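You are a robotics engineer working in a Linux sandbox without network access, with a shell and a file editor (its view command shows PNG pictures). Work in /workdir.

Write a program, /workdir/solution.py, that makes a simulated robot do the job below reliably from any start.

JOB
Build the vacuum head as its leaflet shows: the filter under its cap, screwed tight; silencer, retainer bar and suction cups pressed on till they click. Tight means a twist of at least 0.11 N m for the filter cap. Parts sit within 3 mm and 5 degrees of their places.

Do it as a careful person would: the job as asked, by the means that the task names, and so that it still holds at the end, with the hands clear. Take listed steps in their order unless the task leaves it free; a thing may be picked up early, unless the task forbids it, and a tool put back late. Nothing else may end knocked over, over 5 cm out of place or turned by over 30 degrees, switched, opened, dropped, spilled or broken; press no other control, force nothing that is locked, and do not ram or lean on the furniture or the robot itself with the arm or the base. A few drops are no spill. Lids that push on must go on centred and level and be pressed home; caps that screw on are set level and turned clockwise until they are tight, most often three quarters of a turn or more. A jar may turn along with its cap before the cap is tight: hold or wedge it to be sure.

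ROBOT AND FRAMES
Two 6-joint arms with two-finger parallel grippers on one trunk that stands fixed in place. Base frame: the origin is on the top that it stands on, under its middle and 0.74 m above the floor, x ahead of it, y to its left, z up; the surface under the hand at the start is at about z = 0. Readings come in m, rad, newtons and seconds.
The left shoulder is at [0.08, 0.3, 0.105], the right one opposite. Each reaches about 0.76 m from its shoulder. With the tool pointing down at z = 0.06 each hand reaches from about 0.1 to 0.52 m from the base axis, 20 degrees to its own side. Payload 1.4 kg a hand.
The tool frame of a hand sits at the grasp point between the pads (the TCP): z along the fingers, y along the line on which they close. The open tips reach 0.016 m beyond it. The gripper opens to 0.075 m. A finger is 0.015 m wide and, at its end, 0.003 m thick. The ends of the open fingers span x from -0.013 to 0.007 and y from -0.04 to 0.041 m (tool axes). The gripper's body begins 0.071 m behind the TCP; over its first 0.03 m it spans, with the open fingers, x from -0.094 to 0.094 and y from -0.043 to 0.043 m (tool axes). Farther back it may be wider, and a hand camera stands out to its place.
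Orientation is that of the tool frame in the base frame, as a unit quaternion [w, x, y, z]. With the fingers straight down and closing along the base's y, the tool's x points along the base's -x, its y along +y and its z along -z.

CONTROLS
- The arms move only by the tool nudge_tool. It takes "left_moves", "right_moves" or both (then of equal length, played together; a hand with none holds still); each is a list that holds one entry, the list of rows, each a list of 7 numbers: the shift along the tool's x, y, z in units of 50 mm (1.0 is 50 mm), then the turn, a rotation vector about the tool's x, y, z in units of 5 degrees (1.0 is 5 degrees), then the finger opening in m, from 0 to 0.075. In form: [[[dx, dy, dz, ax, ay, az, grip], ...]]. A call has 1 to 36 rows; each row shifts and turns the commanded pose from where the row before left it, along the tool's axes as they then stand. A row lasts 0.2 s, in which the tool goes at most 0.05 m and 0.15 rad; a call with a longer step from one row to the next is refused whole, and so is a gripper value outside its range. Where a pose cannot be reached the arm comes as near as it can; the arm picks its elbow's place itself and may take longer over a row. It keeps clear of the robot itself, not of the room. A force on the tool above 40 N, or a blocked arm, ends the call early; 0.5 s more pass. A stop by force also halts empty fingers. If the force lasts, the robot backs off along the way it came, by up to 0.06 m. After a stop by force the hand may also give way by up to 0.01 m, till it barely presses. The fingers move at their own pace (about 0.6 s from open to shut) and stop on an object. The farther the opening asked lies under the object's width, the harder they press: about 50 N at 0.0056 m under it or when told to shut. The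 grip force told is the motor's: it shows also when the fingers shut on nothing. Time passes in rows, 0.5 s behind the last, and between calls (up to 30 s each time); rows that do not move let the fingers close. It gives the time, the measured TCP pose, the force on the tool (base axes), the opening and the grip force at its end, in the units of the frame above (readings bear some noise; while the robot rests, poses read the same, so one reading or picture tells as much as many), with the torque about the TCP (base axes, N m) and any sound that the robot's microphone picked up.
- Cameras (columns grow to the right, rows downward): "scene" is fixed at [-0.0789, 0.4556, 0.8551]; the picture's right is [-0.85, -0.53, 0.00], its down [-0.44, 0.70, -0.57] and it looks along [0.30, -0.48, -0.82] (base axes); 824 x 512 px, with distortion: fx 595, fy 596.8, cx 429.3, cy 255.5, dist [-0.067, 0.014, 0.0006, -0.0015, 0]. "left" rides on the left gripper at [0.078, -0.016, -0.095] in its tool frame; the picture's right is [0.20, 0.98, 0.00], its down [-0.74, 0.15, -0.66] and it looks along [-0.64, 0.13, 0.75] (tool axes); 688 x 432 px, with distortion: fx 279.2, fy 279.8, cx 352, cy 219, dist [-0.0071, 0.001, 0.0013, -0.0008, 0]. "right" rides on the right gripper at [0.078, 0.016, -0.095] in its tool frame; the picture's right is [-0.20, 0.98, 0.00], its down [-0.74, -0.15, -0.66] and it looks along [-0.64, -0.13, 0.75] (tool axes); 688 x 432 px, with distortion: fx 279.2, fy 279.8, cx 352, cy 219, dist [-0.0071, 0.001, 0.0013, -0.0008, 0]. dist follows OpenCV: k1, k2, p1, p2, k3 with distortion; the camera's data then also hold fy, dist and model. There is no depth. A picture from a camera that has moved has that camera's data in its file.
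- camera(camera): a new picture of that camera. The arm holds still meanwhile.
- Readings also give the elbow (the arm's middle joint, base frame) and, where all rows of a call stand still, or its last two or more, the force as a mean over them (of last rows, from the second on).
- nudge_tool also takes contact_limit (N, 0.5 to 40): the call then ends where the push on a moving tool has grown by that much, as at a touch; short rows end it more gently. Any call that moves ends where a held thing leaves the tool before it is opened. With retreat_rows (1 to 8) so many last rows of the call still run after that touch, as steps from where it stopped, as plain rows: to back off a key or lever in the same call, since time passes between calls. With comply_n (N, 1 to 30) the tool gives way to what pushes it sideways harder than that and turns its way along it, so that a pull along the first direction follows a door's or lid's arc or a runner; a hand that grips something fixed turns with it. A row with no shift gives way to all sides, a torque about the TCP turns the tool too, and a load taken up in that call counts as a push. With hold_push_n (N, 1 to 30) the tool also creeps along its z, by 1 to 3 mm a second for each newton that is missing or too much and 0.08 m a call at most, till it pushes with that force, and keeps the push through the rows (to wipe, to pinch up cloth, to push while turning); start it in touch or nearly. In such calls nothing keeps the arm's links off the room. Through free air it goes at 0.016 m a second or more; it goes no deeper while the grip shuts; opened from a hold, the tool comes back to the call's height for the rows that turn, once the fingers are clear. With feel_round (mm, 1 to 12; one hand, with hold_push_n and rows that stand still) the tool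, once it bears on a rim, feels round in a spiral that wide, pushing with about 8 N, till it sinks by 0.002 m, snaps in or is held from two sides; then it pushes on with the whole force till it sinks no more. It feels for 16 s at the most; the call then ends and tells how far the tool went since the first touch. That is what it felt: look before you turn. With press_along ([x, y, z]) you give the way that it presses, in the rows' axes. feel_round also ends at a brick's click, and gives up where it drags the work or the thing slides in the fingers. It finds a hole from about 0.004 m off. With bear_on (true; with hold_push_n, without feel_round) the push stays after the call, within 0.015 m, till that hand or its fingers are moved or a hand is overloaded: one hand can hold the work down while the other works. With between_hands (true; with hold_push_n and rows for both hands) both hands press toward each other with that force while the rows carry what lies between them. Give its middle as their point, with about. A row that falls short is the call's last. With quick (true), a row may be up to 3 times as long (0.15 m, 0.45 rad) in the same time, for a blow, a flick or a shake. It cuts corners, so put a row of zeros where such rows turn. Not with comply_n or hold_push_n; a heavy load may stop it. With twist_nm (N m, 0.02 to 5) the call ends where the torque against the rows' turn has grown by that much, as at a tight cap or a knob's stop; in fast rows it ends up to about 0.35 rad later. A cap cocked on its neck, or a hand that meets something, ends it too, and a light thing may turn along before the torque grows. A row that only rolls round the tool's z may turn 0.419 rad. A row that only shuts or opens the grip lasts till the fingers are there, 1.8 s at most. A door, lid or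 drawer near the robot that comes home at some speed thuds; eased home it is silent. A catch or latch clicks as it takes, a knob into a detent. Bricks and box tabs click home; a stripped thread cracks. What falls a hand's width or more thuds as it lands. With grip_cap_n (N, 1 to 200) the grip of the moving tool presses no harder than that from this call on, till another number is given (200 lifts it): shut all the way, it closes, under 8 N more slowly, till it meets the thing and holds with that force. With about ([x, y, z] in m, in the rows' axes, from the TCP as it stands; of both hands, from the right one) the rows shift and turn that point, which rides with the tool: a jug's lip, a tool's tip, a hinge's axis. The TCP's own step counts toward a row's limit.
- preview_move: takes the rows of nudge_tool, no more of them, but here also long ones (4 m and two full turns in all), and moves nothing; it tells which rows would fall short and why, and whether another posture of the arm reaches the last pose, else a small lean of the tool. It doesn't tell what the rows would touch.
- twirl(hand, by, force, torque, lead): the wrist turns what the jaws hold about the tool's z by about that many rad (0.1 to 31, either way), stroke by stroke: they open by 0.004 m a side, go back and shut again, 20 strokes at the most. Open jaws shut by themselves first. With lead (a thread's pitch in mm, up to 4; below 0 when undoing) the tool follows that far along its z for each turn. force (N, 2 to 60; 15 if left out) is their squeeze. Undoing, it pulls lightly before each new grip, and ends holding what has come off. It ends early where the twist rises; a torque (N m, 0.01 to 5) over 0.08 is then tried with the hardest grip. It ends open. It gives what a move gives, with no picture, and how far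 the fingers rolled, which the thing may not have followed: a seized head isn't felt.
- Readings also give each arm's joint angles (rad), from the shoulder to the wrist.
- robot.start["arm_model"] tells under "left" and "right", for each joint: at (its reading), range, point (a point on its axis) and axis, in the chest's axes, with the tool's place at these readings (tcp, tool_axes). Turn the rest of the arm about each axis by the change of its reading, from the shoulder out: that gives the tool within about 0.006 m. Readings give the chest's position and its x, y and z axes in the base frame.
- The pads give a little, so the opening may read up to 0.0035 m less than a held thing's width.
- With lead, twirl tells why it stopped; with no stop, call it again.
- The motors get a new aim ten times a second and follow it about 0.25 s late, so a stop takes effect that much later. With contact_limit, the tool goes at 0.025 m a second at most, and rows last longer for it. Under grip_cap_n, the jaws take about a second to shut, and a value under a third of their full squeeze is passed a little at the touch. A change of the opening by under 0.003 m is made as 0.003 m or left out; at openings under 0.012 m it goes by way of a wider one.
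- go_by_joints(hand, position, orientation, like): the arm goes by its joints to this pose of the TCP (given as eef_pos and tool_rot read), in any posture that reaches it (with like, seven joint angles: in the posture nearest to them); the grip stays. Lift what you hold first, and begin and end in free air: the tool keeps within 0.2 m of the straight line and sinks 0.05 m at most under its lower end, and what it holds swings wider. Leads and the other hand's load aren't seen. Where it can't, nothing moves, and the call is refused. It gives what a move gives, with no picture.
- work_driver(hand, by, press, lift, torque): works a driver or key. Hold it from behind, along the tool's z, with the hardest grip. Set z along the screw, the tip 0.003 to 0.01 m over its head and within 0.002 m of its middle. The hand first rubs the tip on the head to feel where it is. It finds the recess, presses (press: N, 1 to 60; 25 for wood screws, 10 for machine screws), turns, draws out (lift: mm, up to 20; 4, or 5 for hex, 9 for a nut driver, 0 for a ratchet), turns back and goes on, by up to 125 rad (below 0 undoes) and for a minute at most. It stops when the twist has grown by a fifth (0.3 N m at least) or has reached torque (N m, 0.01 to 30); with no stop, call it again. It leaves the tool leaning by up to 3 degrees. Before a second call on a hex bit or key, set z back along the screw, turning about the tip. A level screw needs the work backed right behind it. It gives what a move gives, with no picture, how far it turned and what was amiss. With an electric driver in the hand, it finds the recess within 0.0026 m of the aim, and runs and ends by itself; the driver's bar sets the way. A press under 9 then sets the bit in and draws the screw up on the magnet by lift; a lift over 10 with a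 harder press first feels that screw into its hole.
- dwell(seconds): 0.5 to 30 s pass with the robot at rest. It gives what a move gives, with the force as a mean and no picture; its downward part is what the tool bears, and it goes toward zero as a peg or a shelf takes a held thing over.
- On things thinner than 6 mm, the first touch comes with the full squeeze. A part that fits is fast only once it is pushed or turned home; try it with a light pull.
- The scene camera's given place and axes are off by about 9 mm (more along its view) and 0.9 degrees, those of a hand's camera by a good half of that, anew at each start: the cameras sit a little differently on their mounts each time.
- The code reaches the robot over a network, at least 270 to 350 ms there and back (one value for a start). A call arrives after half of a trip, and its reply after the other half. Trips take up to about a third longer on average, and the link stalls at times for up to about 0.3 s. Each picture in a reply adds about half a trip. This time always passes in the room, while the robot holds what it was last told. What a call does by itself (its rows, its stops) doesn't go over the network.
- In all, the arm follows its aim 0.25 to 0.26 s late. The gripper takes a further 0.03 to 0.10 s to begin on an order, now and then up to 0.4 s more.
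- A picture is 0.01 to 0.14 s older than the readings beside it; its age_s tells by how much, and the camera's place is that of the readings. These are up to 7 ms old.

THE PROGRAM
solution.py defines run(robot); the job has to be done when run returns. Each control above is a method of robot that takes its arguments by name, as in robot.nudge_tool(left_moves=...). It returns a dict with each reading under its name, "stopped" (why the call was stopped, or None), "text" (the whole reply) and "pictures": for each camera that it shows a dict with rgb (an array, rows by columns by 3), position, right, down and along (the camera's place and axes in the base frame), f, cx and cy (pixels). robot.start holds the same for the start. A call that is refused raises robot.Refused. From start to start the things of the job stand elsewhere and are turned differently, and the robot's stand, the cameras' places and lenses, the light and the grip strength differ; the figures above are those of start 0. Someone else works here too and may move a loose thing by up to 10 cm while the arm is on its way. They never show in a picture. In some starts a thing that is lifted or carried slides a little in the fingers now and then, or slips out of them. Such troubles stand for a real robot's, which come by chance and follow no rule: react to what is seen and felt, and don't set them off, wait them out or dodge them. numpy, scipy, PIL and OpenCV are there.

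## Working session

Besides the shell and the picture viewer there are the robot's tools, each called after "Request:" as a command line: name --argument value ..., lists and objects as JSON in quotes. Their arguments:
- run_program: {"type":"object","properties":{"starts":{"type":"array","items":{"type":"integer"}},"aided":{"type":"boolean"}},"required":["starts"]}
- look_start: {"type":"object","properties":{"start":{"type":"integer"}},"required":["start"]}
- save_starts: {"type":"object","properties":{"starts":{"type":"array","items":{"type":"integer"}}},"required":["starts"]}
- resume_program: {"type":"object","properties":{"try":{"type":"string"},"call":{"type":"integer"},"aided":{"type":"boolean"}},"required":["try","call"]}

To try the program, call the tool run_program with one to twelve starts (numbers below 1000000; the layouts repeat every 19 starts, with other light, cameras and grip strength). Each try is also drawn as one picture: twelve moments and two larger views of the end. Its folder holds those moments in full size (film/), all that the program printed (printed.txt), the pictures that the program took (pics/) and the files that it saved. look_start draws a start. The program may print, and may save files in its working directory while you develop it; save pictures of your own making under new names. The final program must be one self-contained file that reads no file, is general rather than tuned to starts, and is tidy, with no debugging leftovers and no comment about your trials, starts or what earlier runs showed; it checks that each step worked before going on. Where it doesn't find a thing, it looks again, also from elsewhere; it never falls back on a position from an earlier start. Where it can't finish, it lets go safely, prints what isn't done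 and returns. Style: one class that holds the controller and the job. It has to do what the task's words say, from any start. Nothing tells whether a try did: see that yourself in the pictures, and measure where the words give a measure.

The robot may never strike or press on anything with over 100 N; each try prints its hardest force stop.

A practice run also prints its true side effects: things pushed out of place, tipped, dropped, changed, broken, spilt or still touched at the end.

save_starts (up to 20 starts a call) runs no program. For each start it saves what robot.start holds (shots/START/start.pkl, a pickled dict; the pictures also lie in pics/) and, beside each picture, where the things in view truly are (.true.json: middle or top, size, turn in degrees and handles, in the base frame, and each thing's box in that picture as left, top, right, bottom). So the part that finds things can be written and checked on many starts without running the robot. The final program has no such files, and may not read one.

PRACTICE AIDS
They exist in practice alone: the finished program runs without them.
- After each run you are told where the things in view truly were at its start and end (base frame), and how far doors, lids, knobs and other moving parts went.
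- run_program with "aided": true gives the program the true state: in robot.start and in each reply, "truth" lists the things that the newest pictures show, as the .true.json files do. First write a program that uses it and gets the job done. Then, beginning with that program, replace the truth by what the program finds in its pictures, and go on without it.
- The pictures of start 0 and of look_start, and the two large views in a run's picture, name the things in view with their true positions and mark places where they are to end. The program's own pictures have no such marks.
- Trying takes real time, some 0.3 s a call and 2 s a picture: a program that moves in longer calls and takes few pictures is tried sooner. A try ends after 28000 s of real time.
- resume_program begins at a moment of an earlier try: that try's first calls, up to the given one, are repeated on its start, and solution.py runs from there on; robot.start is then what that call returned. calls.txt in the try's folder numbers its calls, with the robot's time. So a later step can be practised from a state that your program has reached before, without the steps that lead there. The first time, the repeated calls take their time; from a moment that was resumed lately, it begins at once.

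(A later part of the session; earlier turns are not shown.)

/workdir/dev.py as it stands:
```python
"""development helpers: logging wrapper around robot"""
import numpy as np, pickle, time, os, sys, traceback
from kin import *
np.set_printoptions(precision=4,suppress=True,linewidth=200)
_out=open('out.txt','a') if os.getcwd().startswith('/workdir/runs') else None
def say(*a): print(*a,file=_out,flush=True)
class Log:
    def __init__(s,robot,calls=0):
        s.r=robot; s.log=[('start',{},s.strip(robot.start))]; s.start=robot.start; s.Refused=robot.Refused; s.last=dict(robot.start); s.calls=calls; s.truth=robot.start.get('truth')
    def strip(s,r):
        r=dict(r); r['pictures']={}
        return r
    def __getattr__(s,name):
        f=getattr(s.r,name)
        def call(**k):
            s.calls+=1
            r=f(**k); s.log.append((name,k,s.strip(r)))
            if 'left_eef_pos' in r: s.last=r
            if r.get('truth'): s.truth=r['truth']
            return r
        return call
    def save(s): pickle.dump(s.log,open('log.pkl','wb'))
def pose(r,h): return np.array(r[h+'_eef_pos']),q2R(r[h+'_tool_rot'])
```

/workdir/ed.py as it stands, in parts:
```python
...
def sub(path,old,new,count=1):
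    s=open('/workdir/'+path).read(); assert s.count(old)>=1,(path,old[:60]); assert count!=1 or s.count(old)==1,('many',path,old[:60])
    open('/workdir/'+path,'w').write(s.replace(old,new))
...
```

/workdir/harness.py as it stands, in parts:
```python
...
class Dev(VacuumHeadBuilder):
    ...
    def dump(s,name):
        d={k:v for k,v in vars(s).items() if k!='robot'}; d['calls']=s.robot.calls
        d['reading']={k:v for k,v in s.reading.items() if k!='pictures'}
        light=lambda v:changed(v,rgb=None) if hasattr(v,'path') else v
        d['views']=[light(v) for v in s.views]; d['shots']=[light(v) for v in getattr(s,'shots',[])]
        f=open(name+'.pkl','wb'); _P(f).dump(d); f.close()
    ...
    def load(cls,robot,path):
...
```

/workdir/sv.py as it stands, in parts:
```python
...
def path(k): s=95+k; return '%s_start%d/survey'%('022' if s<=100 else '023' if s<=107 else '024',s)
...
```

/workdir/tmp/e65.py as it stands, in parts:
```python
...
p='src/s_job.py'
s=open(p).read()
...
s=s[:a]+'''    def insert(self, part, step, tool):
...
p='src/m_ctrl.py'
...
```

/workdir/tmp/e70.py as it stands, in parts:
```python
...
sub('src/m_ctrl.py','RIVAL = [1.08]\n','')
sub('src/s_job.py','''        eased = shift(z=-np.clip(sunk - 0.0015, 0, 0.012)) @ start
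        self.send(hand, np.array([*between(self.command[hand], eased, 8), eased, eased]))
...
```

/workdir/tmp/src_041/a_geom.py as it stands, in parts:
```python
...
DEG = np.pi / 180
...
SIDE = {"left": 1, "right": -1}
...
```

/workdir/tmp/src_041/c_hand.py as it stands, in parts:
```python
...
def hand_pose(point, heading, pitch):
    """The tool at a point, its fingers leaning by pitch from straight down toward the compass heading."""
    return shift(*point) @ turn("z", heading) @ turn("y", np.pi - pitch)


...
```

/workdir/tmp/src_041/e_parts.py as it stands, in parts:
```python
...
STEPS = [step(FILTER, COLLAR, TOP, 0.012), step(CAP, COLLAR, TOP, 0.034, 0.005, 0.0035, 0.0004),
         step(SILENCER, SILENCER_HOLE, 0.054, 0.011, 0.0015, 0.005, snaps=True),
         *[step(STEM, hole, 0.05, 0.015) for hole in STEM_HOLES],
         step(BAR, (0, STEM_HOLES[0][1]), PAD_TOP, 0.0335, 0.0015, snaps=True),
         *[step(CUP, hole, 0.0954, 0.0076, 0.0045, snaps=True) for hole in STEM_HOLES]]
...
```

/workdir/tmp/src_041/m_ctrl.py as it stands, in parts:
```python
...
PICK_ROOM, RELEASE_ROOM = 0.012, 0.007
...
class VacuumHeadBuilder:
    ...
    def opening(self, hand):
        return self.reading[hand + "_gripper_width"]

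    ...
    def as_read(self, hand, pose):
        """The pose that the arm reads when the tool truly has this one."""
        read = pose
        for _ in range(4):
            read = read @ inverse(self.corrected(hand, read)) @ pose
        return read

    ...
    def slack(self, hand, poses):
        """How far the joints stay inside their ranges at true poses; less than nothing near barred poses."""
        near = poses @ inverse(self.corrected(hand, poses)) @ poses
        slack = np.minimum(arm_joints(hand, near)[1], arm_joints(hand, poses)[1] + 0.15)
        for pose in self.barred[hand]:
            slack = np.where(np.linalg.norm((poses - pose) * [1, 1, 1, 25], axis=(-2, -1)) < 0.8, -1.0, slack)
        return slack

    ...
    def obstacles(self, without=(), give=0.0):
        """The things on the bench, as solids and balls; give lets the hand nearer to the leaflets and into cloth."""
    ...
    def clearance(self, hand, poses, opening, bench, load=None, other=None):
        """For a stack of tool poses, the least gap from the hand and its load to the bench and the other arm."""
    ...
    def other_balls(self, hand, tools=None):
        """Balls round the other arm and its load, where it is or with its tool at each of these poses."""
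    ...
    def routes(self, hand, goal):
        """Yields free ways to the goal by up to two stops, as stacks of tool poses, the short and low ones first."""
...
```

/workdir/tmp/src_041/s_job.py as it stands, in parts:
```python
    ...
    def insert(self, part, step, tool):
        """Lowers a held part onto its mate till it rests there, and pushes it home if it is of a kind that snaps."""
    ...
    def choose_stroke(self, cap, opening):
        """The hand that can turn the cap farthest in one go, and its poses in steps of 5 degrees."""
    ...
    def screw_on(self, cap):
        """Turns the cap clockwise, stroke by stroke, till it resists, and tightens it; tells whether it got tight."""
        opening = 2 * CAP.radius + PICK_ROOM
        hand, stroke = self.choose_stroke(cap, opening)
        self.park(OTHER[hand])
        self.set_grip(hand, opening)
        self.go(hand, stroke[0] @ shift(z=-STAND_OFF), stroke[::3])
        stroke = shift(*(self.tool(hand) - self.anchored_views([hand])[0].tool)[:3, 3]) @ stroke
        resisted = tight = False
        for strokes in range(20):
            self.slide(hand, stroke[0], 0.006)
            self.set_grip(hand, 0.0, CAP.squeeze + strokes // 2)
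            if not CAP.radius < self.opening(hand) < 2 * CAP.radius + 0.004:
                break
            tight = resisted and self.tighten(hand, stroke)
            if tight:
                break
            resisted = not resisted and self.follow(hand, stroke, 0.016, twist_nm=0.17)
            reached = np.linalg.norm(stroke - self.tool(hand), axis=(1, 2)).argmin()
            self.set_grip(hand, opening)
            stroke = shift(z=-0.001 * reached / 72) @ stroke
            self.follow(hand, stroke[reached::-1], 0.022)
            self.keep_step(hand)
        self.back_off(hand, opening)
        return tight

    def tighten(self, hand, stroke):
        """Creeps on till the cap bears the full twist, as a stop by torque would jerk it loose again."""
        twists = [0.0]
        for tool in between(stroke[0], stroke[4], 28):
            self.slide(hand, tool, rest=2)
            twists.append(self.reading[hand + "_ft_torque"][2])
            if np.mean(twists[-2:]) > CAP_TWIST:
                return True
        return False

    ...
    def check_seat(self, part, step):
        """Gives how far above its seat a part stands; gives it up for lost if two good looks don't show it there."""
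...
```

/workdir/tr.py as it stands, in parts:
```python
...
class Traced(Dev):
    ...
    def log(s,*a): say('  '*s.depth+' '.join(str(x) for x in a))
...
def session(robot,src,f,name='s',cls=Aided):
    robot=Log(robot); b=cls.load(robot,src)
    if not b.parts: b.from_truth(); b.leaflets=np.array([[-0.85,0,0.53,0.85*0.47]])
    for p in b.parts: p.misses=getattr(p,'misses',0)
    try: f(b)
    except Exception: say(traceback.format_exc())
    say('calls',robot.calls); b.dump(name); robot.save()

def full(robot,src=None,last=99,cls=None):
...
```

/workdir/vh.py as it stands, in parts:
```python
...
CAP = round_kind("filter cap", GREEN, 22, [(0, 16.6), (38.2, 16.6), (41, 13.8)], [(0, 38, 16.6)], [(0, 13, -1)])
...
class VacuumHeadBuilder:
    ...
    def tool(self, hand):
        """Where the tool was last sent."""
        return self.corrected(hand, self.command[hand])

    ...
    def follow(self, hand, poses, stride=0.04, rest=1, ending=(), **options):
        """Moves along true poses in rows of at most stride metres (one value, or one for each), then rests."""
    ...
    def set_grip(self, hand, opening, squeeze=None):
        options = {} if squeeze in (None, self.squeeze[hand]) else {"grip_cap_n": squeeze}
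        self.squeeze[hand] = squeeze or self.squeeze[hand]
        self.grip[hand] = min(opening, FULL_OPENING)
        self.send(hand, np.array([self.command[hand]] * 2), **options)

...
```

```bash
cd /workdir && cp solution.py tmp/final_041.py && cat > solution.py <<'EOF'
import sys, os; sys.path.insert(0,'/workdir')
from tr import *
class Short(Traced):
    def carry_out(s,step):
        if step is STEPS[2]: raise KeyError('enough')
        return super().carry_out(step)
    def screw_on(s,cap):
        os.path.exists('screw.pkl') or s.dump('screw')
        return super().screw_on(cap)
def run(robot): full(robot,cls=Short)
EOF
```

```text
(no output)
```

Request:
run_program --starts '[267]' --aided true

```text
start 267: the program ran to its end; ended at 1318 s after 821 calls; force stops 0; side effects: none; picture: runs/042_start267/film.png
truly, at the start (base frame, m): vacuum head body middle [0.33, 0.077, 0.039], turned 88.0 degrees; cup stem middle [0.291, 0.451, 0.008], turned -12.0 degrees; cup stem middle [0.411, 0.381, 0.008], turned 68.0 degrees; cup stem middle [0.376, 0.229, 0.027], turned -148.0 degrees; cup stem middle [0.284, 0.26, 0.035], turned -145.0 degrees; air filter middle [0.336, -0.07, 0.025], turned 27.0 degrees; retainer bar middle [0.325, 0.31, 0.02], turned -90.0 degrees; suction cup middle [0.306, -0.129, 0.02], turned -74.0 degrees; suction cup middle [0.298, -0.187, 0.02], turned -32.0 degrees; suction cup middle [0.382, -0.26, 0.012], turned -137.0 degrees; suction cup middle [0.276, -0.287, 0.012], turned -37.0 degrees; filter cap middle [0.351, -0.124, 0.025], turned -163.0 degrees; silencer middle [0.304, -0.028, 0.01], turned 45.0 degrees; stem board middle [0.29, 0.31, 0.013], turned -90.0 degrees; teal t-shirt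 middle [0.365, -0.431, 0.011], its own corners (two of the hem, then the upper outer ends) [[0.485, -0.407, 0.013], [0.483, -0.472, 0.009], [0.397, -0.501, 0.009], [0.398, -0.358, 0.011]], the middle of its top edge [0.49, -0.428, 0.008], 28% lying open; cup board middle [0.287, -0.169, 0.01], turned -90.0 degrees
truly, at the end (base frame, m): vacuum head body middle [0.33, 0.077, 0.039], turned 88.0 degrees; cup stem middle [0.291, 0.451, 0.008], turned -12.0 degrees; cup stem middle [0.411, 0.381, 0.008], turned 68.0 degrees; cup stem middle [0.376, 0.229, 0.027], turned -148.0 degrees; cup stem middle [0.284, 0.26, 0.035], turned -145.0 degrees; retainer bar middle [0.325, 0.31, 0.02], turned -90.0 degrees; suction cup middle [0.306, -0.129, 0.02], turned -74.0 degrees; suction cup middle [0.298, -0.187, 0.02], turned -32.0 degrees; suction cup middle [0.382, -0.26, 0.012], turned -137.0 degrees; suction cup middle [0.276, -0.287, 0.012], turned -37.0 degrees; filter cap middle [0.298, 0.042, 0.086], turned 158.0 degrees; silencer middle [0.304, -0.028, 0.01], turned 45.0 degrees; cup board middle [0.287, -0.169, 0.01], turned -90.0 degrees; stem board middle [0.29, 0.31, 0.013], turned -90.0 degrees; vacuum head leaflet middle [0.621, 0.07, 0.133], turned -90.0 degrees
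filter cap: it is not tight
```

```bash
cd /workdir && grep -B6 -A75 ' screw_on ' runs/042_start267/out.txt | cut -c1-140 | head -100; python3 - <<'EOF'
import pickle,numpy as np
L=pickle.load(open('/workdir/runs/042_start267/log.pkl','rb'))
last=None
for i,(n,k,r) in enumerate(L):
    T=r.get('truth') or []
    c=[t for t in T if t['name']=='filter cap']
    if c and i>255 and ('twist_nm' in k or 'twist_nm' in L[i-1][1] or 'twist_nm' in L[min(i+1,len(L)-1)][1]): print(i,n,'twist' if 'twist_nm' in k else '',c[0]['centre'],c[0]['yaw'],c[0]['tilt'],r['left_ft_torque'],r['left_joint angles'])
EOF
```

```text
      #182 lag [-0.2  0.4  0.8] z 92.7 F [-0.2  0.3  0.2] Tz 0.02 w 0.0328
      #183 lag [0.1 0.1 0.3] z 89.2 F [ 0.1  0.3 -0. ] Tz 0.02 w 0.0328
      #184 lag [0.7 0.3 0.6] z 86.5 F [ 0.1  0.5 -0.2] Tz -0.04 w 0.0328
      #185 lag [0.7 0.2 3.1] z 86.0 F [-1.  -0.1  2.7] Tz -0.01 w 0.0328
      -> -0.0003
  seat offset 0.0048 tilt 0.2 [True, True] q ['q0.50/144', 'q0.76/151', 'q0.76/151', 'q0.77/151', 'q0.77/151', 'q0.48/143', 'q0.50/143'] tru
  #189 t339 cpu51 screw_on filter cap
    #189 no travel right T[ 220 -420  170]
    #190 lag [0.1 0.4 0. ] z 119.4 F [ 0.1 -0.1 -0.2] Tz 0.05 w 0.0455
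    #192 lag [-0.4 -0.1 -1.1] z 139.1 F [-0.3  0.3 -0.5] Tz -0.01 w 0.0455
    #194 lag [ 0.1  0.3 -0.2] z 101.5 F [ 1.  -1.3 -0.1] Tz 0.01 w 0.0455
    #195 lag [ 0.3  0.4 -0.2] z 101.5 F [ 0.1 -0.1  0.2] Tz 0.01 w 0.0331
    #196 !! [] stopped in row 10 (left hand): the torque grew by the amount asked; the commanded pose is now the measured one
    #196 lag [0. 0. 0.] z 101.3 F [-0.2 -0.8 -0.6] Tz -0.04 w 0.0331
    #197 lag [ 0.1  0.  -0.1] z 101.2 F [ 0.  -0.1  0.1] Tz 0.02 w 0.0452
    #198 lag [ 0.2 -0.5 -0.1] z 101.5 F [-0.7 -1.   0.9] Tz -0.03 w 0.0452
    #199 lag [-0.4  0.4  0.1] z 101.7 F [-1.3  0.2 -0.7] Tz 0.04 w 0.0452
    #200 lag [-0.4  0.1  0.2] z 101.8 F [0.2 0.1 0.3] Tz 0.0 w 0.0333
    #200 t366 cpu54 tighten left A(42, 4, 4)
      #201 lag [-0.3  0.1  0.2] z 101.8 F [-0.   0.1 -0.2] Tz -0.01 w 0.0333
      #202 lag [-0.2  0.1  0.2] z 101.8 F [-0.   0.2 -0. ] Tz 0.02 w 0.0333
      #203 lag [-0.2  0.   0.1] z 101.7 F [-0.2 -0.3  0. ] Tz 0.0 w 0.0333
      #204 lag [-0.6 -0.8  0.3] z 101.9 F [ 0.3 -0.1 -0.2] Tz 0.04 w 0.0333
      #205 lag [-0.5 -0.7  0.3] z 101.9 F [ 0.2  0.  -0.2] Tz 0.03 w 0.0333
      #206 lag [-0.2 -0.4  0.3] z 101.9 F [ 0.2  0.2 -0.1] Tz 0.04 w 0.0333
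      #207 lag [-0.2 -0.4  0.3] z 101.9 F [ 0.3  0.2 -0.1] Tz 0.02 w 0.0333
      #208 lag [-0.1 -0.4  0.3] z 101.9 F [-0.2  0.5 -0.1] Tz 0.06 w 0.0333
      #209 lag [-0.5 -0.7  0.3] z 101.9 F [0.4 0.1 0.8] Tz 0.02 w 0.0333
      #210 lag [-0.4 -0.6  0.3] z 101.9 F [ 0.2 -0.  -0.2] Tz 0.02 w 0.0333
      #211 lag [-0.2 -0.5  0.3] z 101.9 F [ 0.1 -0.1 -0.2] Tz 0.02 w 0.0333
      #212 lag [-0.  -0.4  0.3] z 101.9 F [ 0.  -0.1 -0.3] Tz 0.01 w 0.0333
      #213 lag [-0.  -0.4  0.3] z 101.9 F [ 0.1 -0.3  0.4] Tz 0.04 w 0.0333
      #214 lag [-0.  -0.3  0.3] z 101.9 F [ 0.3  0.1 -0.2] Tz 0.03 w 0.0333
      #215 lag [-0.1 -0.1  0.1] z 101.7 F [ 1.2 -1.3  1.9] Tz 0.0 w 0.0333
      #216 lag [-0.1 -0.1  0.2] z 101.8 F [ 1.4 -0.8  1.4] Tz -0.02 w 0.0333
      #217 lag [ 0.  -0.1  0.2] z 101.8 F [ 1.3 -1.4  1.9] Tz 0.02 w 0.0333
      #218 lag [ 0.2 -0.4  0.2] z 101.7 F [-1.1  0.9 -0.2] Tz 0.01 w 0.0333
      #219 lag [ 0.2 -0.4  0.2] z 101.7 F [-0.1  0.1  0. ] Tz 0.06 w 0.0333
      #220 lag [ 0.2 -0.4  0.2] z 101.8 F [-0.   0.2 -0.2] Tz 0.02 w 0.0333
      #221 lag [ 0.2 -0.4  0.2] z 101.7 F [-0.3 -0.1 -0.1] Tz 0.05 w 0.0333
      #222 lag [ 0.1 -0.4  0.2] z 101.7 F [0.1 0.4 0.2] Tz 0.0 w 0.0333
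      #223 lag [ 0.2 -0.4  0.2] z 101.7 F [-0.5  0.3  0.1] Tz 0.03 w 0.0333
      #224 lag [ 0.1 -0.4  0.2] z 101.7 F [-0.   0.5  0.1] Tz 0.03 w 0.0333
      #225 lag [ 0.2 -0.4  0.2] z 101.7 F [-0.3 -0.   0.1] Tz -0.03 w 0.0333
      #226 lag [ 0.2 -0.4  0.2] z 101.7 F [0.4 0.1 0.1] Tz -0.02 w 0.0333
      #227 lag [ 0.2 -0.4  0.2] z 101.7 F [-0.4 -0.1 -0.3] Tz 0.03 w 0.0333
      #228 lag [ 0.2 -0.5  0.2] z 101.7 F [-0.  -0.1 -0.2] Tz 0.04 w 0.0333
      -> False
    #229 lag [ 0.1 -0.4  0.2] z 101.7 F [-0.2  0.  -0.2] Tz 0.02 w 0.0452
    #230 lag [ 0.5 -0.   0.1] z 101.6 F [ 0.2 -0.1  0.2] Tz 0.0 w 0.0452
    #231 lag [-0.4  0.3  0.5] z 102.0 F [-0.7  0.5 -0.8] Tz 0.02 w 0.0452
    #232 lag [-0.5 -0.2  0.3] z 101.8 F [ 0.  -0.1  0.2] Tz -0.06 w 0.0328
    #233 !! [] stopped in row 10 (left hand): the torque grew by the amount asked; the commanded pose is now the measured one
    #233 lag [0. 0. 0.] z 101.6 F [1.3 0.1 0.5] Tz 0.05 w 0.0328
    #234 lag [0.1 0.1 0. ] z 101.6 F [-0.1 -0.2 -0.1] Tz 0.0 w 0.0447
    #235 lag [ 0.2 -0.5  0.6] z 102.0 F [0.  0.1 0.2] Tz 0.0 w 0.0447
    #236 lag [-0.8  0.4 -0.9] z 100.5 F [ 0.  -0.2  1.2] Tz -0.03 w 0.0447
    #237 lag [-0.3 -0.1 -0.6] z 100.8 F [ 0.4 -0.1  0.2] Tz 0.01 w 0.0331
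    #237 t423 cpu54 tighten left A(42, 4, 4)
      #238 lag [-0.3 -0.1 -0.6] z 100.8 F [0.2 0.1 0.3] Tz -0.02 w 0.0331
      #239 lag [-0.4 -0.2 -0.5] z 100.9 F [ 0.1 -0.2 -0. ] Tz 0.02 w 0.0331
      #240 lag [-0.4 -0.2 -0.5] z 100.9 F [-0.1 -0.1 -0.3] Tz 0.03 w 0.0331
      #241 lag [-0.2 -0.3 -0.6] z 100.8 F [0.1 0.1 0.1] Tz 0.02 w 0.0331
      #242 lag [ 0.6  0.5 -0.5] z 100.9 F [-0.6 -0.4 -0.1] Tz 0.0 w 0.0331
      #243 lag [-0.2 -0.3 -0.6] z 100.8 F [-0.   0.   0.2] Tz 0.02 w 0.0331
      #244 lag [-0.1 -0.3 -0.6] z 100.8 F [0.  0.4 0.1] Tz 0.03 w 0.0331
      #245 lag [-0.1 -0.3 -0.6] z 100.8 F [-0.1 -0.4 -0.2] Tz 0.01 w 0.0331
      #246 lag [-0.1 -0.2 -0.6] z 100.8 F [ 0.3 -0.2 -0.2] Tz 0.02 w 0.0331
      #247 lag [-0.1 -0.2 -0.6] z 100.8 F [-0.   0.2 -0.2] Tz 0.02 w 0.0331
      #248 lag [-0.  -0.2 -0.6] z 100.8 F [ 0.1  0.1 -0.1] Tz 0.04 w 0.0331
      #249 lag [ 0.1 -0.2 -0.6] z 100.8 F [-0.5  0.8 -0.2] Tz 0.01 w 0.0331
      #250 lag [-0.  -0.2 -0.6] z 100.8 F [0.2 0.1 0.1] Tz 0.01 w 0.0331
      #251 lag [ 0.  -0.2 -0.6] z 100.8 F [-0.   0.3 -0.3] Tz 0.04 w 0.0331
      #252 lag [ 0.  -0.3 -0.6] z 100.8 F [-0.1 -0.3 -0.2] Tz 0.04 w 0.0331
      #253 lag [ 0.  -0.3 -0.6] z 100.8 F [-0.6  0.1 -0. ] Tz -0.02 w 0.0331
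      #254 lag [ 0.  -0.4 -0.6] z 100.9 F [-1.1  0.8 -0.1] Tz 0.03 w 0.0331
      #255 lag [ 0.1 -0.4 -0.6] z 100.8 F [ 0.3 -0.6 -0.2] Tz 0.06 w 0.0331
      #256 lag [-0.4 -0.8 -0.6] z 100.8 F [ 0.2  0.2 -0. ] Tz 0.02 w 0.0331
      #257 lag [-0.4 -0.7 -0.4] z 101.0 F [ 1.2 -1.1  0.1] Tz 0.03 w 0.0331
      #258 lag [-0.4 -0.6 -0.6] z 100.8 F [ 1.9 -1.7  1.8] Tz 0.02 w 0.0331
      #259 lag [-0.3 -0.6 -0.7] z 100.7 F [-1.5  0.9 -0.5] Tz 0.03 w 0.0331
      #260 lag [-0.2 -0.5 -0.7] z 100.7 F [ 0.6 -0.9  0.4] Tz 0.02 w 0.0331
--
    #564 lag [ 0.1  0.2 -0.2] z 99.4 F [ 0.   0.4 -0. ] Tz -0.02 w 0.0449
    #565 lag [ 0.9  0.5 -0.4] z 138.6 F [-0.8  1.1 -0.9] Tz 0.02 w 0.0449
    -> False
  SETBACK it is not tight
#565 t924 cpu56 mount_part filter cap
  seat offset 0.0023 tilt 0.1 [True, True] q ['q0.97/143', 'q0.97/143', 'q0.97/143', 'q0.97/143', 'q0.97/143', 'q0.97/143', 'q0.97/143'] tru
  #567 t924 cpu57 screw_on filter cap
    #567 no travel right T[ 220 -420  170]
    #568 lag [ 0.7  0.5 -0.2] z 138.8 F [-0.5  0.1 -0.2] Tz -0.03 w 0.0449
    #570 lag [-0.5 -0.4  0.6] z 140.8 F [-0.2  1.1 -0.4] Tz 0.0 w 0.0449
    #572 lag [-0.   0.2 -0.3] z 100.6 F [ 0.5 -1.3 -0.2] Tz 0.0 w 0.0449
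    #573 lag [ 0.5  0.2 -0.1] z 100.8 F [-0.3 -0.2  0. ] Tz 0.01 w 0.0325
    #574 !! [] stopped in row 13 (left hand): the torque grew by the amount asked; the commanded pose is now the measured one
    #574 lag [0. 0. 0.] z 100.6 F [ 0.9 -1.2  0.4] Tz 0.02 w 0.0325
    #575 lag [ 0.  -0.1 -0.1] z 100.5 F [ 0.3 -0.3 -0.1] Tz -0.01 w 0.0455
    #576 lag [0.4 0.2 0.3] z 101.1 F [-0.1  0.8  0.5] Tz 0.0 w 0.0455
    #577 lag [ 0.2 -0.4  0. ] z 100.8 F [ 0.8 -0.3  0.4] Tz 0.01 w 0.0455
269 nudge_tool  [0.298, 0.042, 0.09] 42.0 0 [0.0, 0.02, 0.0] [0.773, 0.3, 0.0, 1.553, 1.346, 1.707, 1.885]
270 nudge_tool twist [0.298, 0.042, 0.09] 2.0 0 [-0.1, -0.02, -0.02] [0.773, 0.305, 0.0, 1.548, 1.227, 1.7, 1.178]
271 nudge_tool  [0.298, 0.042, 0.09] 2.0 0 [0.01, 0.0, 0.01] [0.773, 0.304, 0.0, 1.548, 1.227, 1.7, 1.175]
306 nudge_tool  [0.298, 0.042, 0.09] -17.0 0 [-0.03, 0.03, 0.02] [0.773, 0.3, 0.0, 1.552, 1.346, 1.705, 1.885]
307 nudge_tool twist [0.298, 0.042, 0.089] -57.0 0 [-0.03, -0.02, -0.02] [0.773, 0.3, 0.0, 1.553, 1.222, 1.695, 1.169]
308 nudge_tool  [0.298, 0.042, 0.089] -57.0 0 [0.02, 0.04, 0.03] [0.773, 0.3, 0.0, 1.552, 1.222, 1.696, 1.166]
343 nudge_tool  [0.298, 0.042, 0.089] -76.0 0 [0.0, -0.03, 0.0] [0.775, 0.3, 0.0, 1.552, 1.347, 1.709, 1.887]
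344 nudge_tool twist [0.298, 0.042, 0.089] -117.0 0 [-0.03, 0.03, -0.02] [0.775, 0.302, 0.0, 1.55, 1.22, 1.7, 1.155]
345 nudge_tool  [0.298, 0.042, 0.089] -117.0 0 [0.01, -0.01, 0.05] [0.775, 0.302, 0.0, 1.55, 1.22, 1.7, 1.152]
380 nudge_tool  [0.298, 0.042, 0.089] -137.0 0 [0.04, 0.05, 0.0] [0.773, 0.297, 0.0, 1.557, 1.342, 1.709, 1.883]
381 nudge_tool twist [0.298, 0.042, 0.089] -178.0 0 [-0.01, 0.02, -0.03] [0.773, 0.298, 0.0, 1.557, 1.213, 1.7, 1.15]
382 nudge_tool  [0.298, 0.042, 0.089] -178.0 0 [-0.03, -0.01, -0.02] [0.773, 0.298, 0.0, 1.557, 1.213, 1.7, 1.148]
417 nudge_tool  [0.298, 0.042, 0.089] 162.0 0 [0.01, 0.04, -0.01] [0.773, 0.298, 0.0, 1.559, 1.34, 1.709, 1.88]
418 nudge_tool twist [0.298, 0.042, 0.089] 120.0 0 [-0.14, -0.06, 0.01] [0.775, 0.302, 0.0, 1.553, 1.213, 1.698, 1.133]
419 nudge_tool  [0.298, 0.042, 0.089] 120.0 0 [0.05, 0.04, 0.04] [0.775, 0.304, 0.0, 1.553, 1.213, 1.698, 1.121]
454 nudge_tool  [0.298, 0.042, 0.089] 98.0 0 [-0.03, 0.04, 0.02] [0.775, 0.297, 0.0, 1.559, 1.339, 1.709, 1.881]
455 nudge_tool twist [0.298, 0.042, 0.088] 55.0 0 [-0.16, -0.03, -0.04] [0.777, 0.302, 0.0, 1.553, 1.21, 1.695, 1.108]
456 nudge_tool  [0.298, 0.042, 0.088] 55.0 0 [-0.01, 0.0, 0.02] [0.777, 0.302, 0.0, 1.553, 1.21, 1.695, 1.108]
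491 nudge_tool  [0.298, 0.042, 0.088] 33.0 0 [0.03, 0.04, -0.02] [0.775, 0.298, 0.0, 1.559, 1.342, 1.707, 1.887]
492 nudge_tool twist [0.298, 0.042, 0.088] -12.0 0 [0.02, 0.11, -0.05] [0.777, 0.298, 0.0, 1.56, 1.203, 1.698, 1.11]
493 nudge_tool  [0.298, 0.042, 0.088] -11.0 0 [0.0, 0.0, 0.01] [0.777, 0.298, 0.0, 1.56, 1.203, 1.698, 1.114]
528 nudge_tool  [0.298, 0.042, 0.088] -31.0 0 [-0.01, 0.01, -0.02] [0.771, 0.298, 0.0, 1.557, 1.342, 1.707, 1.887]
529 nudge_tool twist [0.298, 0.042, 0.088] -83.0 0 [-0.12, -0.02, -0.03] [0.775, 0.304, 0.0, 1.553, 1.19, 1.682, 0.981]
530 nudge_tool  [0.298, 0.042, 0.088] -83.0 0 [-0.02, -0.01, 0.01] [0.777, 0.304, 0.0, 1.553, 1.19, 1.682, 0.979]
573 nudge_tool  [0.298, 0.042, 0.088] -100.0 0 [0.03, -0.05, 0.01] [0.77, 0.3, 0.0, 1.553, 1.344, 1.703, 1.881]
574 nudge_tool twist [0.298, 0.042, 0.088] -152.0 0 [0.01, 0.03, 0.02] [0.775, 0.3, 0.0, 1.557, 1.187, 1.681, 0.977]
575 nudge_tool  [0.298, 0.042, 0.088] -152.0 0 [-0.02, -0.03, -0.01] [0.775, 0.3, 0.0, 1.557, 1.187, 1.681, 0.976]
610 nudge_tool  [0.298, 0.042, 0.087] -173.0 0 [0.03, 0.06, -0.03] [0.773, 0.297, 0.0, 1.56, 1.339, 1.707, 1.883]
611 nudge_tool twist [0.298, 0.042, 0.087] 135.0 0 [0.06, 0.12, 0.02] [0.78, 0.3, 0.0, 1.557, 1.185, 1.684, 0.972]
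612 nudge_tool  [0.298, 0.042, 0.087] 135.0 0 [-0.02, -0.05, 0.01] [0.78, 0.3, 0.0, 1.557, 1.185, 1.684, 0.97]
647 nudge_tool  [0.298, 0.042, 0.087] 117.0 0 [0.02, 0.03, 0.02] [0.773, 0.297, 0.0, 1.559, 1.34, 1.707, 1.885]
648 nudge_tool twist [0.298, 0.042, 0.087] 64.0 0 [0.02, 0.09, 0.02] [0.777, 0.295, 0.0, 1.562, 1.18, 1.681, 0.969]
649 nudge_tool  [0.298, 0.042, 0.087] 64.0 0 [-0.02, 0.01, -0.02] [0.777, 0.295, 0.0, 1.562, 1.18, 1.681, 0.967]
684 nudge_tool  [0.298, 0.042, 0.087] 46.0 0 [-0.02, 0.12, -0.01] [0.773, 0.297, 0.0, 1.56, 1.337, 1.709, 1.883]
685 nudge_tool twist [0.298, 0.042, 0.087] -7.0 0 [0.07, 0.08, -0.01] [0.777, 0.298, 0.0, 1.56, 1.18, 1.684, 0.963]
686 nudge_tool  [0.298, 0.042, 0.087] -8.0 0 [0.01, 0.0, 0.04] [0.778, 0.298, 0.0, 1.56, 1.18, 1.684, 0.962]
721 nudge_tool  [0.298, 0.042, 0.087] -30.0 0 [-0.17, -0.19, 0.0] [0.775, 0.304, 0.0, 1.555, 1.344, 1.707, 1.883]
722 nudge_tool twist [0.298, 0.042, 0.086] -84.0 0 [-0.09, 0.06, 0.03] [0.782, 0.3, 0.0, 1.559, 1.18, 1.686, 0.955]
723 nudge_tool  [0.298, 0.042, 0.086] -84.0 0 [0.0, 0.01, -0.01] [0.782, 0.3, 0.0, 1.559, 1.18, 1.686, 0.942]
758 nudge_tool  [0.298, 0.042, 0.086] -102.0 0 [-0.08, -0.11, -0.02] [0.773, 0.302, 0.0, 1.553, 1.344, 1.707, 1.881]
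759 nudge_tool twist [0.298, 0.042, 0.086] -155.0 0 [-0.05, -0.05, 0.02] [0.777, 0.305, 0.0, 1.552, 1.187, 1.677, 0.944]
760 nudge_tool  [0.298, 0.042, 0.086] -155.0 0 [-0.01, -0.02, -0.01] [0.777, 0.305, 0.0, 1.552, 1.187, 1.677, 0.932]
795 nudge_tool  [0.298, 0.042, 0.086] -176.0 0 [0.01, 0.04, -0.01] [0.775, 0.297, 0.0, 1.562, 1.335, 1.707, 1.883]
796 nudge_tool twist [0.298, 0.042, 0.086] 166.0 0 [0.07, 0.09, -0.11] [0.773, 0.295, 0.0, 1.564, 1.276, 1.714, 1.55]
797 nudge_tool  [0.298, 0.042, 0.086] 166.0 0 [0.0, 0.02, -0.03] [0.771, 0.295, 0.0, 1.564, 1.276, 1.714, 1.55]
```

```bash
cd /workdir && cat > tmp/e71.py <<'EOF'
from ed import *
sub('src/s_job.py','''            resisted = not resisted and self.follow(hand, stroke, 0.016, twist_nm=0.17)
            reached = np.linalg.norm(stroke - self.tool(hand), axis=(1, 2)).argmin()
            self.set_grip(hand, opening)
''','''            resisted = not resisted and self.twist(hand, stroke)
            reached = self.progress(hand, stroke)
            self.set_grip(hand, opening)
''')
sub('src/s_job.py','''    def tighten(self, hand, stroke):
''','''    def progress(self, hand, stroke):
        """The index of the pose of a stroke that the hand has reached."""
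        return np.linalg.norm(stroke - self.tool(hand), axis=(1, 2)).argmin()

    def twist(self, hand, stroke):
        """Turns through a stroke; tells whether the cap resists, and not just a joint's friction that soon passes."""
        reached = 0
        while self.follow(hand, stroke[reached:], 0.016, twist_nm=0.17):
            before, reached = reached, self.progress(hand, stroke)
            if reached < before + 4:
                return True
        return False

    def tighten(self, hand, stroke):
''')
EOF
PYTHONPATH=. python3 tmp/e71.py && python3 build.py && awk 'length>120' vh.py
cat > solution.py <<'EOF'
import sys, os; sys.path.insert(0,'/workdir')
from tr import *
def f(b):
    b.depth=0
    cap=[p for p in b.parts if p.kind is CAP][0]; b.log(b.screw_on(cap)); b.log(b.check_seat(cap,STEPS[1]))
def run(robot): session(robot,'042_start267/screw',f,cls=Traced)
EOF
```

```text
(no output)
```

Request:
resume_program --try "042_start267" --call 189 --aided true

```text
start 267: the program ran to its end; ended at 943 s after 388 calls; force stops 0; side effects: none; picture: runs/043_start267/film.png
truly, at the start (base frame, m): vacuum head body middle [0.33, 0.077, 0.039], turned 88.0 degrees; cup stem middle [0.291, 0.451, 0.008], turned -12.0 degrees; cup stem middle [0.411, 0.381, 0.008], turned 68.0 degrees; cup stem middle [0.376, 0.229, 0.027], turned -148.0 degrees; cup stem middle [0.284, 0.26, 0.035], turned -145.0 degrees; air filter middle [0.336, -0.07, 0.025], turned 27.0 degrees; retainer bar middle [0.325, 0.31, 0.02], turned -90.0 degrees; suction cup middle [0.306, -0.129, 0.02], turned -74.0 degrees; suction cup middle [0.298, -0.187, 0.02], turned -32.0 degrees; suction cup middle [0.382, -0.26, 0.012], turned -137.0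 degrees; suction cup middle [0.276, -0.287, 0.012], turned -37.0 degrees; filter cap middle [0.351, -0.124, 0.025], turned -163.0 degrees; silencer middle [0.304, -0.028, 0.01], turned 45.0 degrees; stem board middle [0.29, 0.31, 0.013], turned -90.0 degrees; teal t-shirt middle [0.365, -0.431, 0.011], its own corners (two of the hem, then the upper outer ends) [[0.485, -0.407, 0.013], [0.483, -0.472, 0.009], [0.397, -0.501, 0.009], [0.398, -0.358, 0.011]], the middle of its top edge [0.49, -0.428, 0.008], 28% lying open; cup board middle [0.287, -0.169, 0.01], turned -90.0 degrees
truly, at the end (base frame, m): vacuum head body middle [0.33, 0.077, 0.039], turned 88.0 degrees; cup stem middle [0.291, 0.451, 0.008], turned -12.0 degrees; cup stem middle [0.411, 0.381, 0.008], turned 68.0 degrees; cup stem middle [0.376, 0.229, 0.027], turned -148.0 degrees; cup stem middle [0.284, 0.26, 0.035], turned -145.0 degrees; retainer bar middle [0.325, 0.31, 0.02], turned -90.0 degrees; suction cup middle [0.306, -0.129, 0.02], turned -74.0 degrees; suction cup middle [0.298, -0.187, 0.02], turned -32.0 degrees; suction cup middle [0.382, -0.26, 0.012], turned -137.0 degrees; suction cup middle [0.276, -0.287, 0.012], turned -37.0 degrees; filter cap middle [0.298, 0.042, 0.087], turned -165.0 degrees; silencer middle [0.304, -0.028, 0.01], turned 45.0 degrees; cup board middle [0.287, -0.169, 0.01], turned -90.0 degrees; stem board middle [0.29, 0.31, 0.013], turned -90.0 degrees; vacuum head leaflet middle [0.621, 0.07, 0.133], turned -90.0 degrees
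```

```bash
cd /workdir && head -30 runs/043_start267/out.txt | cut -c1-130; tail -5 runs/043_start267/out.txt | cut -c1-150; python3 - <<'EOF'
import pickle,numpy as np
L=pickle.load(open('/workdir/runs/043_start267/log.pkl','rb'))
n=0
for i,(nm,k,r) in enumerate(L):
    T=r.get('truth') or []
    c=[t for t in T if t['name']=='filter cap']
    if 'twist_nm' in k and n<8:
        n+=1; print(i,c and c[0]['yaw'],r['left_ft_torque'],r['left_joint angles'],r['stopped']); print(np.round(k['left_moves'][0][:14],2).tolist()) if n<3 else 0
print(L[8][2]['text'])
EOF
```

```text
#189 t339 cpu1 screw_on filter cap
  #189 no travel right T[ 220 -420  170]
  #190 lag [ 0.   0.3 -0.2] z 119.2 F [0.2 0.2 0. ] Tz 0.0 w 0.0455
  #192 lag [-0.1 -0.3 -0.6] z 139.6 F [-1.1  0.4  0.1] Tz 0.01 w 0.0455
  #194 lag [ 0.2  0.4 -0. ] z 101.3 F [-0.6 -0.2  0.4] Tz 0.03 w 0.0455
  #195 lag [ 0.4  0.2 -0. ] z 101.3 F [-0.1 -0.2  0.1] Tz 0.0 w 0.0331
  #196 !! [] stopped in row 10 (left hand): the torque grew by the amount asked; the commanded pose is now the measured one
  #196 lag [0. 0. 0.] z 101.2 F [-0.2  0.6 -0.2] Tz 0.02 w 0.0331
  #197 !! [] stopped in row 2 (left hand): the torque grew by the amount asked; the commanded pose is now the measured one
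  #197 lag [0. 0. 0.] z 100.9 F [ 0.1  0.5 -0.3] Tz 0.02 w 0.0331
  #198 lag [-0.1  0.2  0. ] z 100.9 F [-0.3  0.2 -0.2] Tz 0.01 w 0.0452
  #199 lag [0.3 0.9 0.5] z 101.7 F [ 0.2  0.6 -0.1] Tz 0.0 w 0.0452
  #200 lag [-0.3  0.6 -0.3] z 100.9 F [ 0.1 -0.6 -0.1] Tz -0.01 w 0.0452
  #201 lag [-0.2  0.3 -0.1] z 101.1 F [-0.2  0.   0.1] Tz -0.05 w 0.0331
  #201 t369 cpu5 tighten left A(42, 4, 4)
    #202 lag [-0.4  0.  -0.2] z 101.0 F [ 0.1  0.6 -0.1] Tz 0.02 w 0.0331
    #203 lag [-0.3  0.1 -0.2] z 101.0 F [0.3 0.4 0.2] Tz 0.05 w 0.0331
    #204 lag [-0.5 -0.5 -0.1] z 101.1 F [0.6 0.6 0.1] Tz 0.01 w 0.0331
    #205 lag [-0.3 -0.4 -0.1] z 101.1 F [0.3 0.4 0.2] Tz 0.05 w 0.0331
    #206 lag [-0.2 -0.3 -0.1] z 101.1 F [0.1 0.  0.4] Tz 0.03 w 0.0331
    #207 lag [-0.1 -0.2 -0.1] z 101.1 F [0.1 0.4 0.1] Tz 0.05 w 0.0331
    #208 lag [-0.4 -0.5  0.1] z 101.3 F [-0.7  1.4  0. ] Tz 0.07 w 0.0331
    #209 lag [ 0.1 -0.2 -0.2] z 101.1 F [0.2 0.8 0.2] Tz 0.02 w 0.0331
    #210 lag [-0.4 -0.5  0. ] z 101.3 F [-0.7  0.9  0.2] Tz 0.05 w 0.0331
    #211 lag [ 0.1 -0.1 -0.2] z 101.1 F [-0.   0.3  0. ] Tz 0.03 w 0.0331
    #212 lag [-0.2 -0.5 -0.2] z 101.1 F [0.  0.5 0. ] Tz 0.03 w 0.0331
    #213 lag [-0.1 -0.4 -0.2] z 101.1 F [ 0.2  0.3 -0.4] Tz -0.01 w 0.0331
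    #214 lag [-0.  -0.3 -0.2] z 101.1 F [ 0.2  0.1 -0.4] Tz 0.05 w 0.0331
    #215 lag [ 0.1 -0.3 -0.2] z 101.1 F [ 0.3 -0.1 -0.2] Tz 0.0 w 0.0331
    #216 lag [ 0.2 -0.3 -0.2] z 101.1 F [ 0.2  0.5 -0.4] Tz 0.01 w 0.0331
  -> False
False
seat offset 0.0019 tilt 0.0 [True, True] q ['q0.98/133', 'q0.98/133', 'q0.98/133', 'q0.98/133', 'q0.98/133', 'q0.98/133', 'q0.98/133'] true [-36.1  30
0.0019194532972052758
calls 577
7 121.0 [-0.07, -0.02, 0.02] [0.771, 0.302, 0.0, 1.55, 1.229, 1.702, 1.204] stopped in row 10 (left hand): the torque grew by the amount asked; the commanded pose is now the measured one
[[0.0, 0.0, -0.0, 0.17, 0.0, 0.99, 0.0], [0.0, 0.0, -0.0, 0.17, 0.0, 0.99, 0.0], [0.0, 0.0, -0.0, 0.17, 0.0, 0.99, 0.0], [0.0, 0.0, -0.0, 0.17, 0.0, 0.99, 0.0], [0.0, 0.0, -0.0, 0.17, 0.0, 0.99, 0.0], [0.0, 0.0, -0.0, 0.17, 0.0, 0.99, 0.0], [0.0, 0.0, -0.0, 0.17, 0.0, 0.99, 0.0], [0.0, 0.0, -0.0, 0.17, 0.0, 0.99, 0.0], [0.0, 0.0, -0.0, 0.17, 0.0, 0.99, 0.0], [0.0, 0.0, 0.0, 0.17, 0.0, 0.99, 0.0], [0.0, 0.0, 0.0, 0.17, 0.0, 0.99, 0.0], [0.0, 0.0, 0.0, 0.17, 0.0, 0.99, 0.0], [0.0, 0.0, 0.0, 0.17, 0.0, 0.99, 0.0], [0.0, 0.0, 0.0, 0.17, 0.0, 0.99, 0.0]]
8 120.0 [-0.1, -0.04, 0.02] [0.773, 0.298, 0.0, 1.555, 1.222, 1.7, 1.197] stopped in row 2 (left hand): the torque grew by the amount asked; the commanded pose is now the measured one
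[[0.02, 0.02, -0.0, 0.2, -0.02, 1.04, 0.0], [0.0, 0.0, 0.0, 0.17, 0.0, 0.99, 0.0], [0.0, 0.0, 0.0, 0.17, 0.0, 0.99, 0.0], [0.0, 0.0, 0.0, 0.17, 0.0, 0.99, 0.0], [0.0, 0.0, 0.0, 0.17, 0.0, 0.99, 0.0], [0.0, 0.0, 0.0, 0.17, 0.0, 0.99, 0.0], [0.0, 0.0, 0.0, 0.17, 0.0, 0.99, 0.0], [0.0, 0.0, 0.0, 0.17, 0.0, 0.99, 0.0], [0.0, 0.0, 0.0, 0.17, 0.0, 0.99, 0.0], [0.0, 0.0, 0.0, 0.17, 0.0, 0.99, 0.0], [0.0, 0.0, 0.0, 0.17, 0.0, 0.99, 0.0], [0.0, 0.0, 0.0, 0.17, 0.0, 0.99, 0.0], [0.0, 0.0, 0.0, 0.17, 0.0, 0.99, 0.0], [0.0, 0.0, 0.0, 0.17, 0.0, 0.99, 0.0]]
45 62.0 [0.02, 0.12, 0.01] [0.775, 0.297, 0.0, 1.56, 1.216, 1.703, 1.199] stopped in row 10 (left hand): the torque grew by the amount asked; the commanded pose is now the measured one
46 61.0 [0.0, -0.05, 0.01] [0.775, 0.298, 0.0, 1.559, 1.215, 1.702, 1.176] stopped in row 2 (left hand): the torque grew by the amount asked; the commanded pose is now the measured one
83 1.0 [-0.01, 0.02, -0.01] [0.777, 0.302, 0.0, 1.552, 1.22, 1.702, 1.159] stopped in row 11 (left hand): the torque grew by the amount asked; the commanded pose is now the measured one
84 -1.0 [-0.15, -0.1, -0.02] [0.777, 0.3, 0.0, 1.553, 1.213, 1.7, 1.134] stopped in row 3 (left hand): the torque grew by the amount asked; the commanded pose is now the measured one
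121 -64.0 [0.06, 0.13, -0.01] [0.777, 0.3, 0.0, 1.553, 1.211, 1.7, 1.131] stopped in row 11 (left hand): the torque grew by the amount asked; the commanded pose is now the measured one
122 -64.0 [0.03, 0.05, 0.01] [0.777, 0.3, 0.0, 1.555, 1.21, 1.7, 1.117] stopped in row 2 (left hand): the torque grew by the amount asked; the commanded pose is now the measured one
time: 361.5
left_eef_pos: [0.2968, 0.042, 0.1017]
left_tool_rot: [0.072, -0.211, 0.975, 0.009]
left_ft_force: [0.1, 0.5, -0.3]
left_ft_torque: [-0.1, -0.04, 0.02]
left_gripper_width: 0.0331
left_gripper_force: 18.1
left_joint angles: [0.773, 0.298, 0.0, 1.555, 1.222, 1.7, 1.197]
left_elbow: [0.1299, 0.2319, 0.3571]
right_eef_pos: [0.2559, 0.0438, 0.0914]
right_tool_rot: [0.621, -0.01, 0.783, -0.032]
right_ft_force: [-0.1, 0.8, 0.4]
right_ft_torque: [0.01, 0.02, 0.03]
right_gripper_width: 0.0397
right_gripper_force: 0.1
right_joint angles: [1.447, 0.326, 0.0, 1.951, 0.515, 2.897, 1.148]
right_elbow: [0.073, -0.196, 0.3549]
left joints allow a turn about the tool's z of: [3.316, -0.873]
chest position: [-0.0, -0.0, 0.1049]
chest axes: [[1.0, 0.0, 0.0], [0.0, 1.0, 0.0], [0.0, 0.0, 1.0]]
stopped in row 2 (left hand): the torque grew by the amount asked; the commanded pose is now the measured one
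```

```bash
cd /workdir && grep -B1 -E "no travel (left|right) T\[ ?220 +-?420 +170\]" runs/03[24569]_start*/out.txt | cut -c1-130 | grep -v '^--' | head -80; for r in 034_start198 034_start207 039_start248; do grep -A200 ' screw_on ' runs/$r/out.txt | grep -v ' lag ' | head -12 | cut -c1-120; done
```

```text
runs/032_start1/out.txt-  #370 t779 cpu113 pick stem left T[ 0 10 -1] 0.0098 0.0120
runs/032_start1/out.txt:    #370 no travel right T[ 220 -420  170]
runs/032_start18/out.txt-  #545 t1014 cpu126 pick stem left T[ 0 -1 39] 0.0120 0.0120
runs/032_start18/out.txt:    #545 no travel right T[ 220 -420  170]
runs/032_start18/out.txt-  #649 t1210 cpu153 pick retainer bar left T[ 2  0 18] 0.0320 0.0120
runs/032_start18/out.txt:    #649 no travel right T[ 220 -420  170]
runs/032_start7/out.txt-  #340 t694 cpu91 pick stem left T[-2  0 39] 0.0120 0.0120
runs/032_start7/out.txt:    #340 no travel right T[ 220 -420  170]
runs/035_start227/out.txt-  #706 t1259 cpu147 pick retainer bar left T[ 2  0 18] 0.0320 0.0120
runs/035_start227/out.txt:    #706 no travel right T[ 220 -420  170]
runs/039_start254/out.txt-  #426 t784 cpu86 pick stem left T[-2  0 39] 0.0120 0.0120
runs/039_start254/out.txt:    #426 no travel right T[ 220 -420  170]
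runs/039_start265/out.txt-  #503 t918 cpu106 insert stem stem T[151  52  85]
runs/039_start265/out.txt:    #503 no travel right T[ 220 -420  170]
  #274 t476 cpu68 screw_on filter cap
    #318 !! [] stopped in row 4 (left hand): the torque grew by the amount asked; the commanded pose is now the measured
    #322 t624 cpu70 tighten left A(31, 4, 4)
      -> False
    #355 !! [] stopped in row 2 (left hand): the torque grew by the amount asked; the commanded pose is now the measured
    #359 t678 cpu70 tighten left A(31, 4, 4)
  #368 t691 cpu70 watch right filter cap L1
  seat offset 0.0007 [True, True] q ['q0.85/168', 'q0.84/168', 'q0.35/168', 'q0.27/159', 'q0.27/158', 'q0.23/155', 'q0.1
=== step 2 silencer call 372
#372 t697 cpu71 mount_part silencer
  #372 t697 cpu72 pick silencer right T[  0 -10  27] 0.0194 0.0120
    take right True w 18.9 of 19.4 N 30.1 err [-0.4  0.9 -0.5] tilt 16 h 21 q0.88/81
  #303 t513 cpu76 screw_on filter cap
    #347 !! [] stopped in row 28 (left hand): the torque grew by the amount asked; the commanded pose is now the measure
    #351 t660 cpu77 tighten left A(28, 4, 4)
      -> False
    #384 !! [] stopped in row 2 (left hand): the torque grew by the amount asked; the commanded pose is now the measured
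    #388 t713 cpu77 tighten left A(28, 4, 4)
  #397 t726 cpu77 watch right filter cap L1
  seat offset 0.0003 [True, True] q ['q0.83/168', 'q0.89/169', 'q0.37/168', 'q0.34/164', 'q0.27/161', 'q0.22/144', 'q0.2
=== step 2 silencer call 401
#401 t732 cpu79 mount_part silencer
  #401 t732 cpu80 pick silencer right T[ 0 10 27] 0.0194 0.0120
    take right True w 18.6 of 19.4 N 32.1 err [-0.2 -0.2 -0.4] tilt 16 h 21 q0.86/81
  #192 t346 cpu56 screw_on filter cap
    #231 !! [] stopped in row 11 (left hand): the torque grew by the amount asked; the commanded pose is now the measure
    #235 t488 cpu58 tighten left A(42, 4, 4)
      -> False
    #268 !! [] stopped in row 2 (left hand): the torque grew by the amount asked; the commanded pose is now the measured
    #272 t542 cpu59 tighten left A(42, 4, 4)
  #280 t554 cpu59 watch right filter cap L1
  seat offset 0.0005 tilt 0.6 [True, True] q ['q0.93/175', 'q0.94/175', 'q0.93/175', 'q0.93/175', 'q0.59/176', 'q0.88/17
=== step 2 silencer call 284
#284 t560 cpu60 mount_part silencer
  #284 t560 cpu63 pick silencer right T[  0 -10  14] 0.0194 0.0120
    take right True w 18.2 of 19.4 N 35.3 err [-0.5  0.7 -0.2] tilt 1 h 20 q0.79/80
```

```bash
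cd /workdir && cat > t80.py <<'EOF'
from harness import *
b=Dev.load(None,'042_start267/screw'); cap=[p for p in b.parts if p.kind is CAP][0]; op=2*CAP.radius+PICK_ROOM
hand,stroke=b.choose_stroke(cap,op); far=Record(solids=[np.array([[0,0,1.,1]])],balls=np.array([[0,0,5,0.]]))
print(hand,((b.clearance(hand,stroke,0.033,far,other=b.other_balls(hand))+0.012)*1000).round(0))
for h in SIDE:
    pose=hand_pose((0.22, 0.42 * SIDE[h], 0.17), 0.4 * SIDE[h], 10 * DEG)
    print(h,b.tool(h)[:3,3].round(3),b.tool(h)[:3,2].round(2),'routes',len(list(islice(b.routes(h,pose),3))),'gap',b.clearance(h,b.tool(h)[None],b.opening(h),b.obstacles()),b.clearance(h,b.tool(h)[None],b.opening(h),far,other=b.other_balls(h)),'slack',b.slack(h,b.tool(h)[None]))
b.command['left']=b.as_read('left',hand_pose((0.22, 0.42, 0.17), 0.4, 10 * DEG)); h='right'
for i in range(5): print(len(list(islice(b.routes(h,hand_pose((0.22, -0.42, 0.17), -0.4, 10 * DEG)),3))))
EOF
export OMP_NUM_THREADS=1 OPENBLAS_NUM_THREADS=1; python3 t80.py; grep -n "self.park(" src/*.py
```

```text
left [ 16.  17.  17.  16.  16.  15.  13.   5.  -3. -11. -15.  -9. -11. -13.  -6.  -3.  -6. -13. -11.  -8. -14. -11.  -3.   5.  14.  16.  16.  16.  15.  14.  13.  13.  12.  12.  12.  13.  12.   8.   9.
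   8.   6.   7.]
left [0.355 0.155 0.119] [ 0.27 -0.74 -0.61] routes 3 gap [0.0319] [0.0635] slack [0.7485]
right [0.253 0.048 0.092] [ 0.97 -0.03 -0.23] routes 0 gap [0.0139] [0.0614] slack [0.1922]
0
0
0
0
0
src/n_survey.py:51:                self.park(OTHER[hand])
src/n_survey.py:63:            self.park(OTHER[hand])
src/r_carry.py:8:        if not arrived and not self.reading["stopped"] and not self.held[other] and self.park(other):
src/r_carry.py:45:        self.park(OTHER[hand])
src/r_carry.py:61:        self.park(taker)
src/r_carry.py:84:        self.park(OTHER[hand])
src/s_job.py:7:        self.park(watcher)
src/s_job.py:69:        self.park(OTHER[hand])
src/s_job.py:100:        self.park(OTHER[hand])
src/s_job.py:227:            self.park(hand)
```

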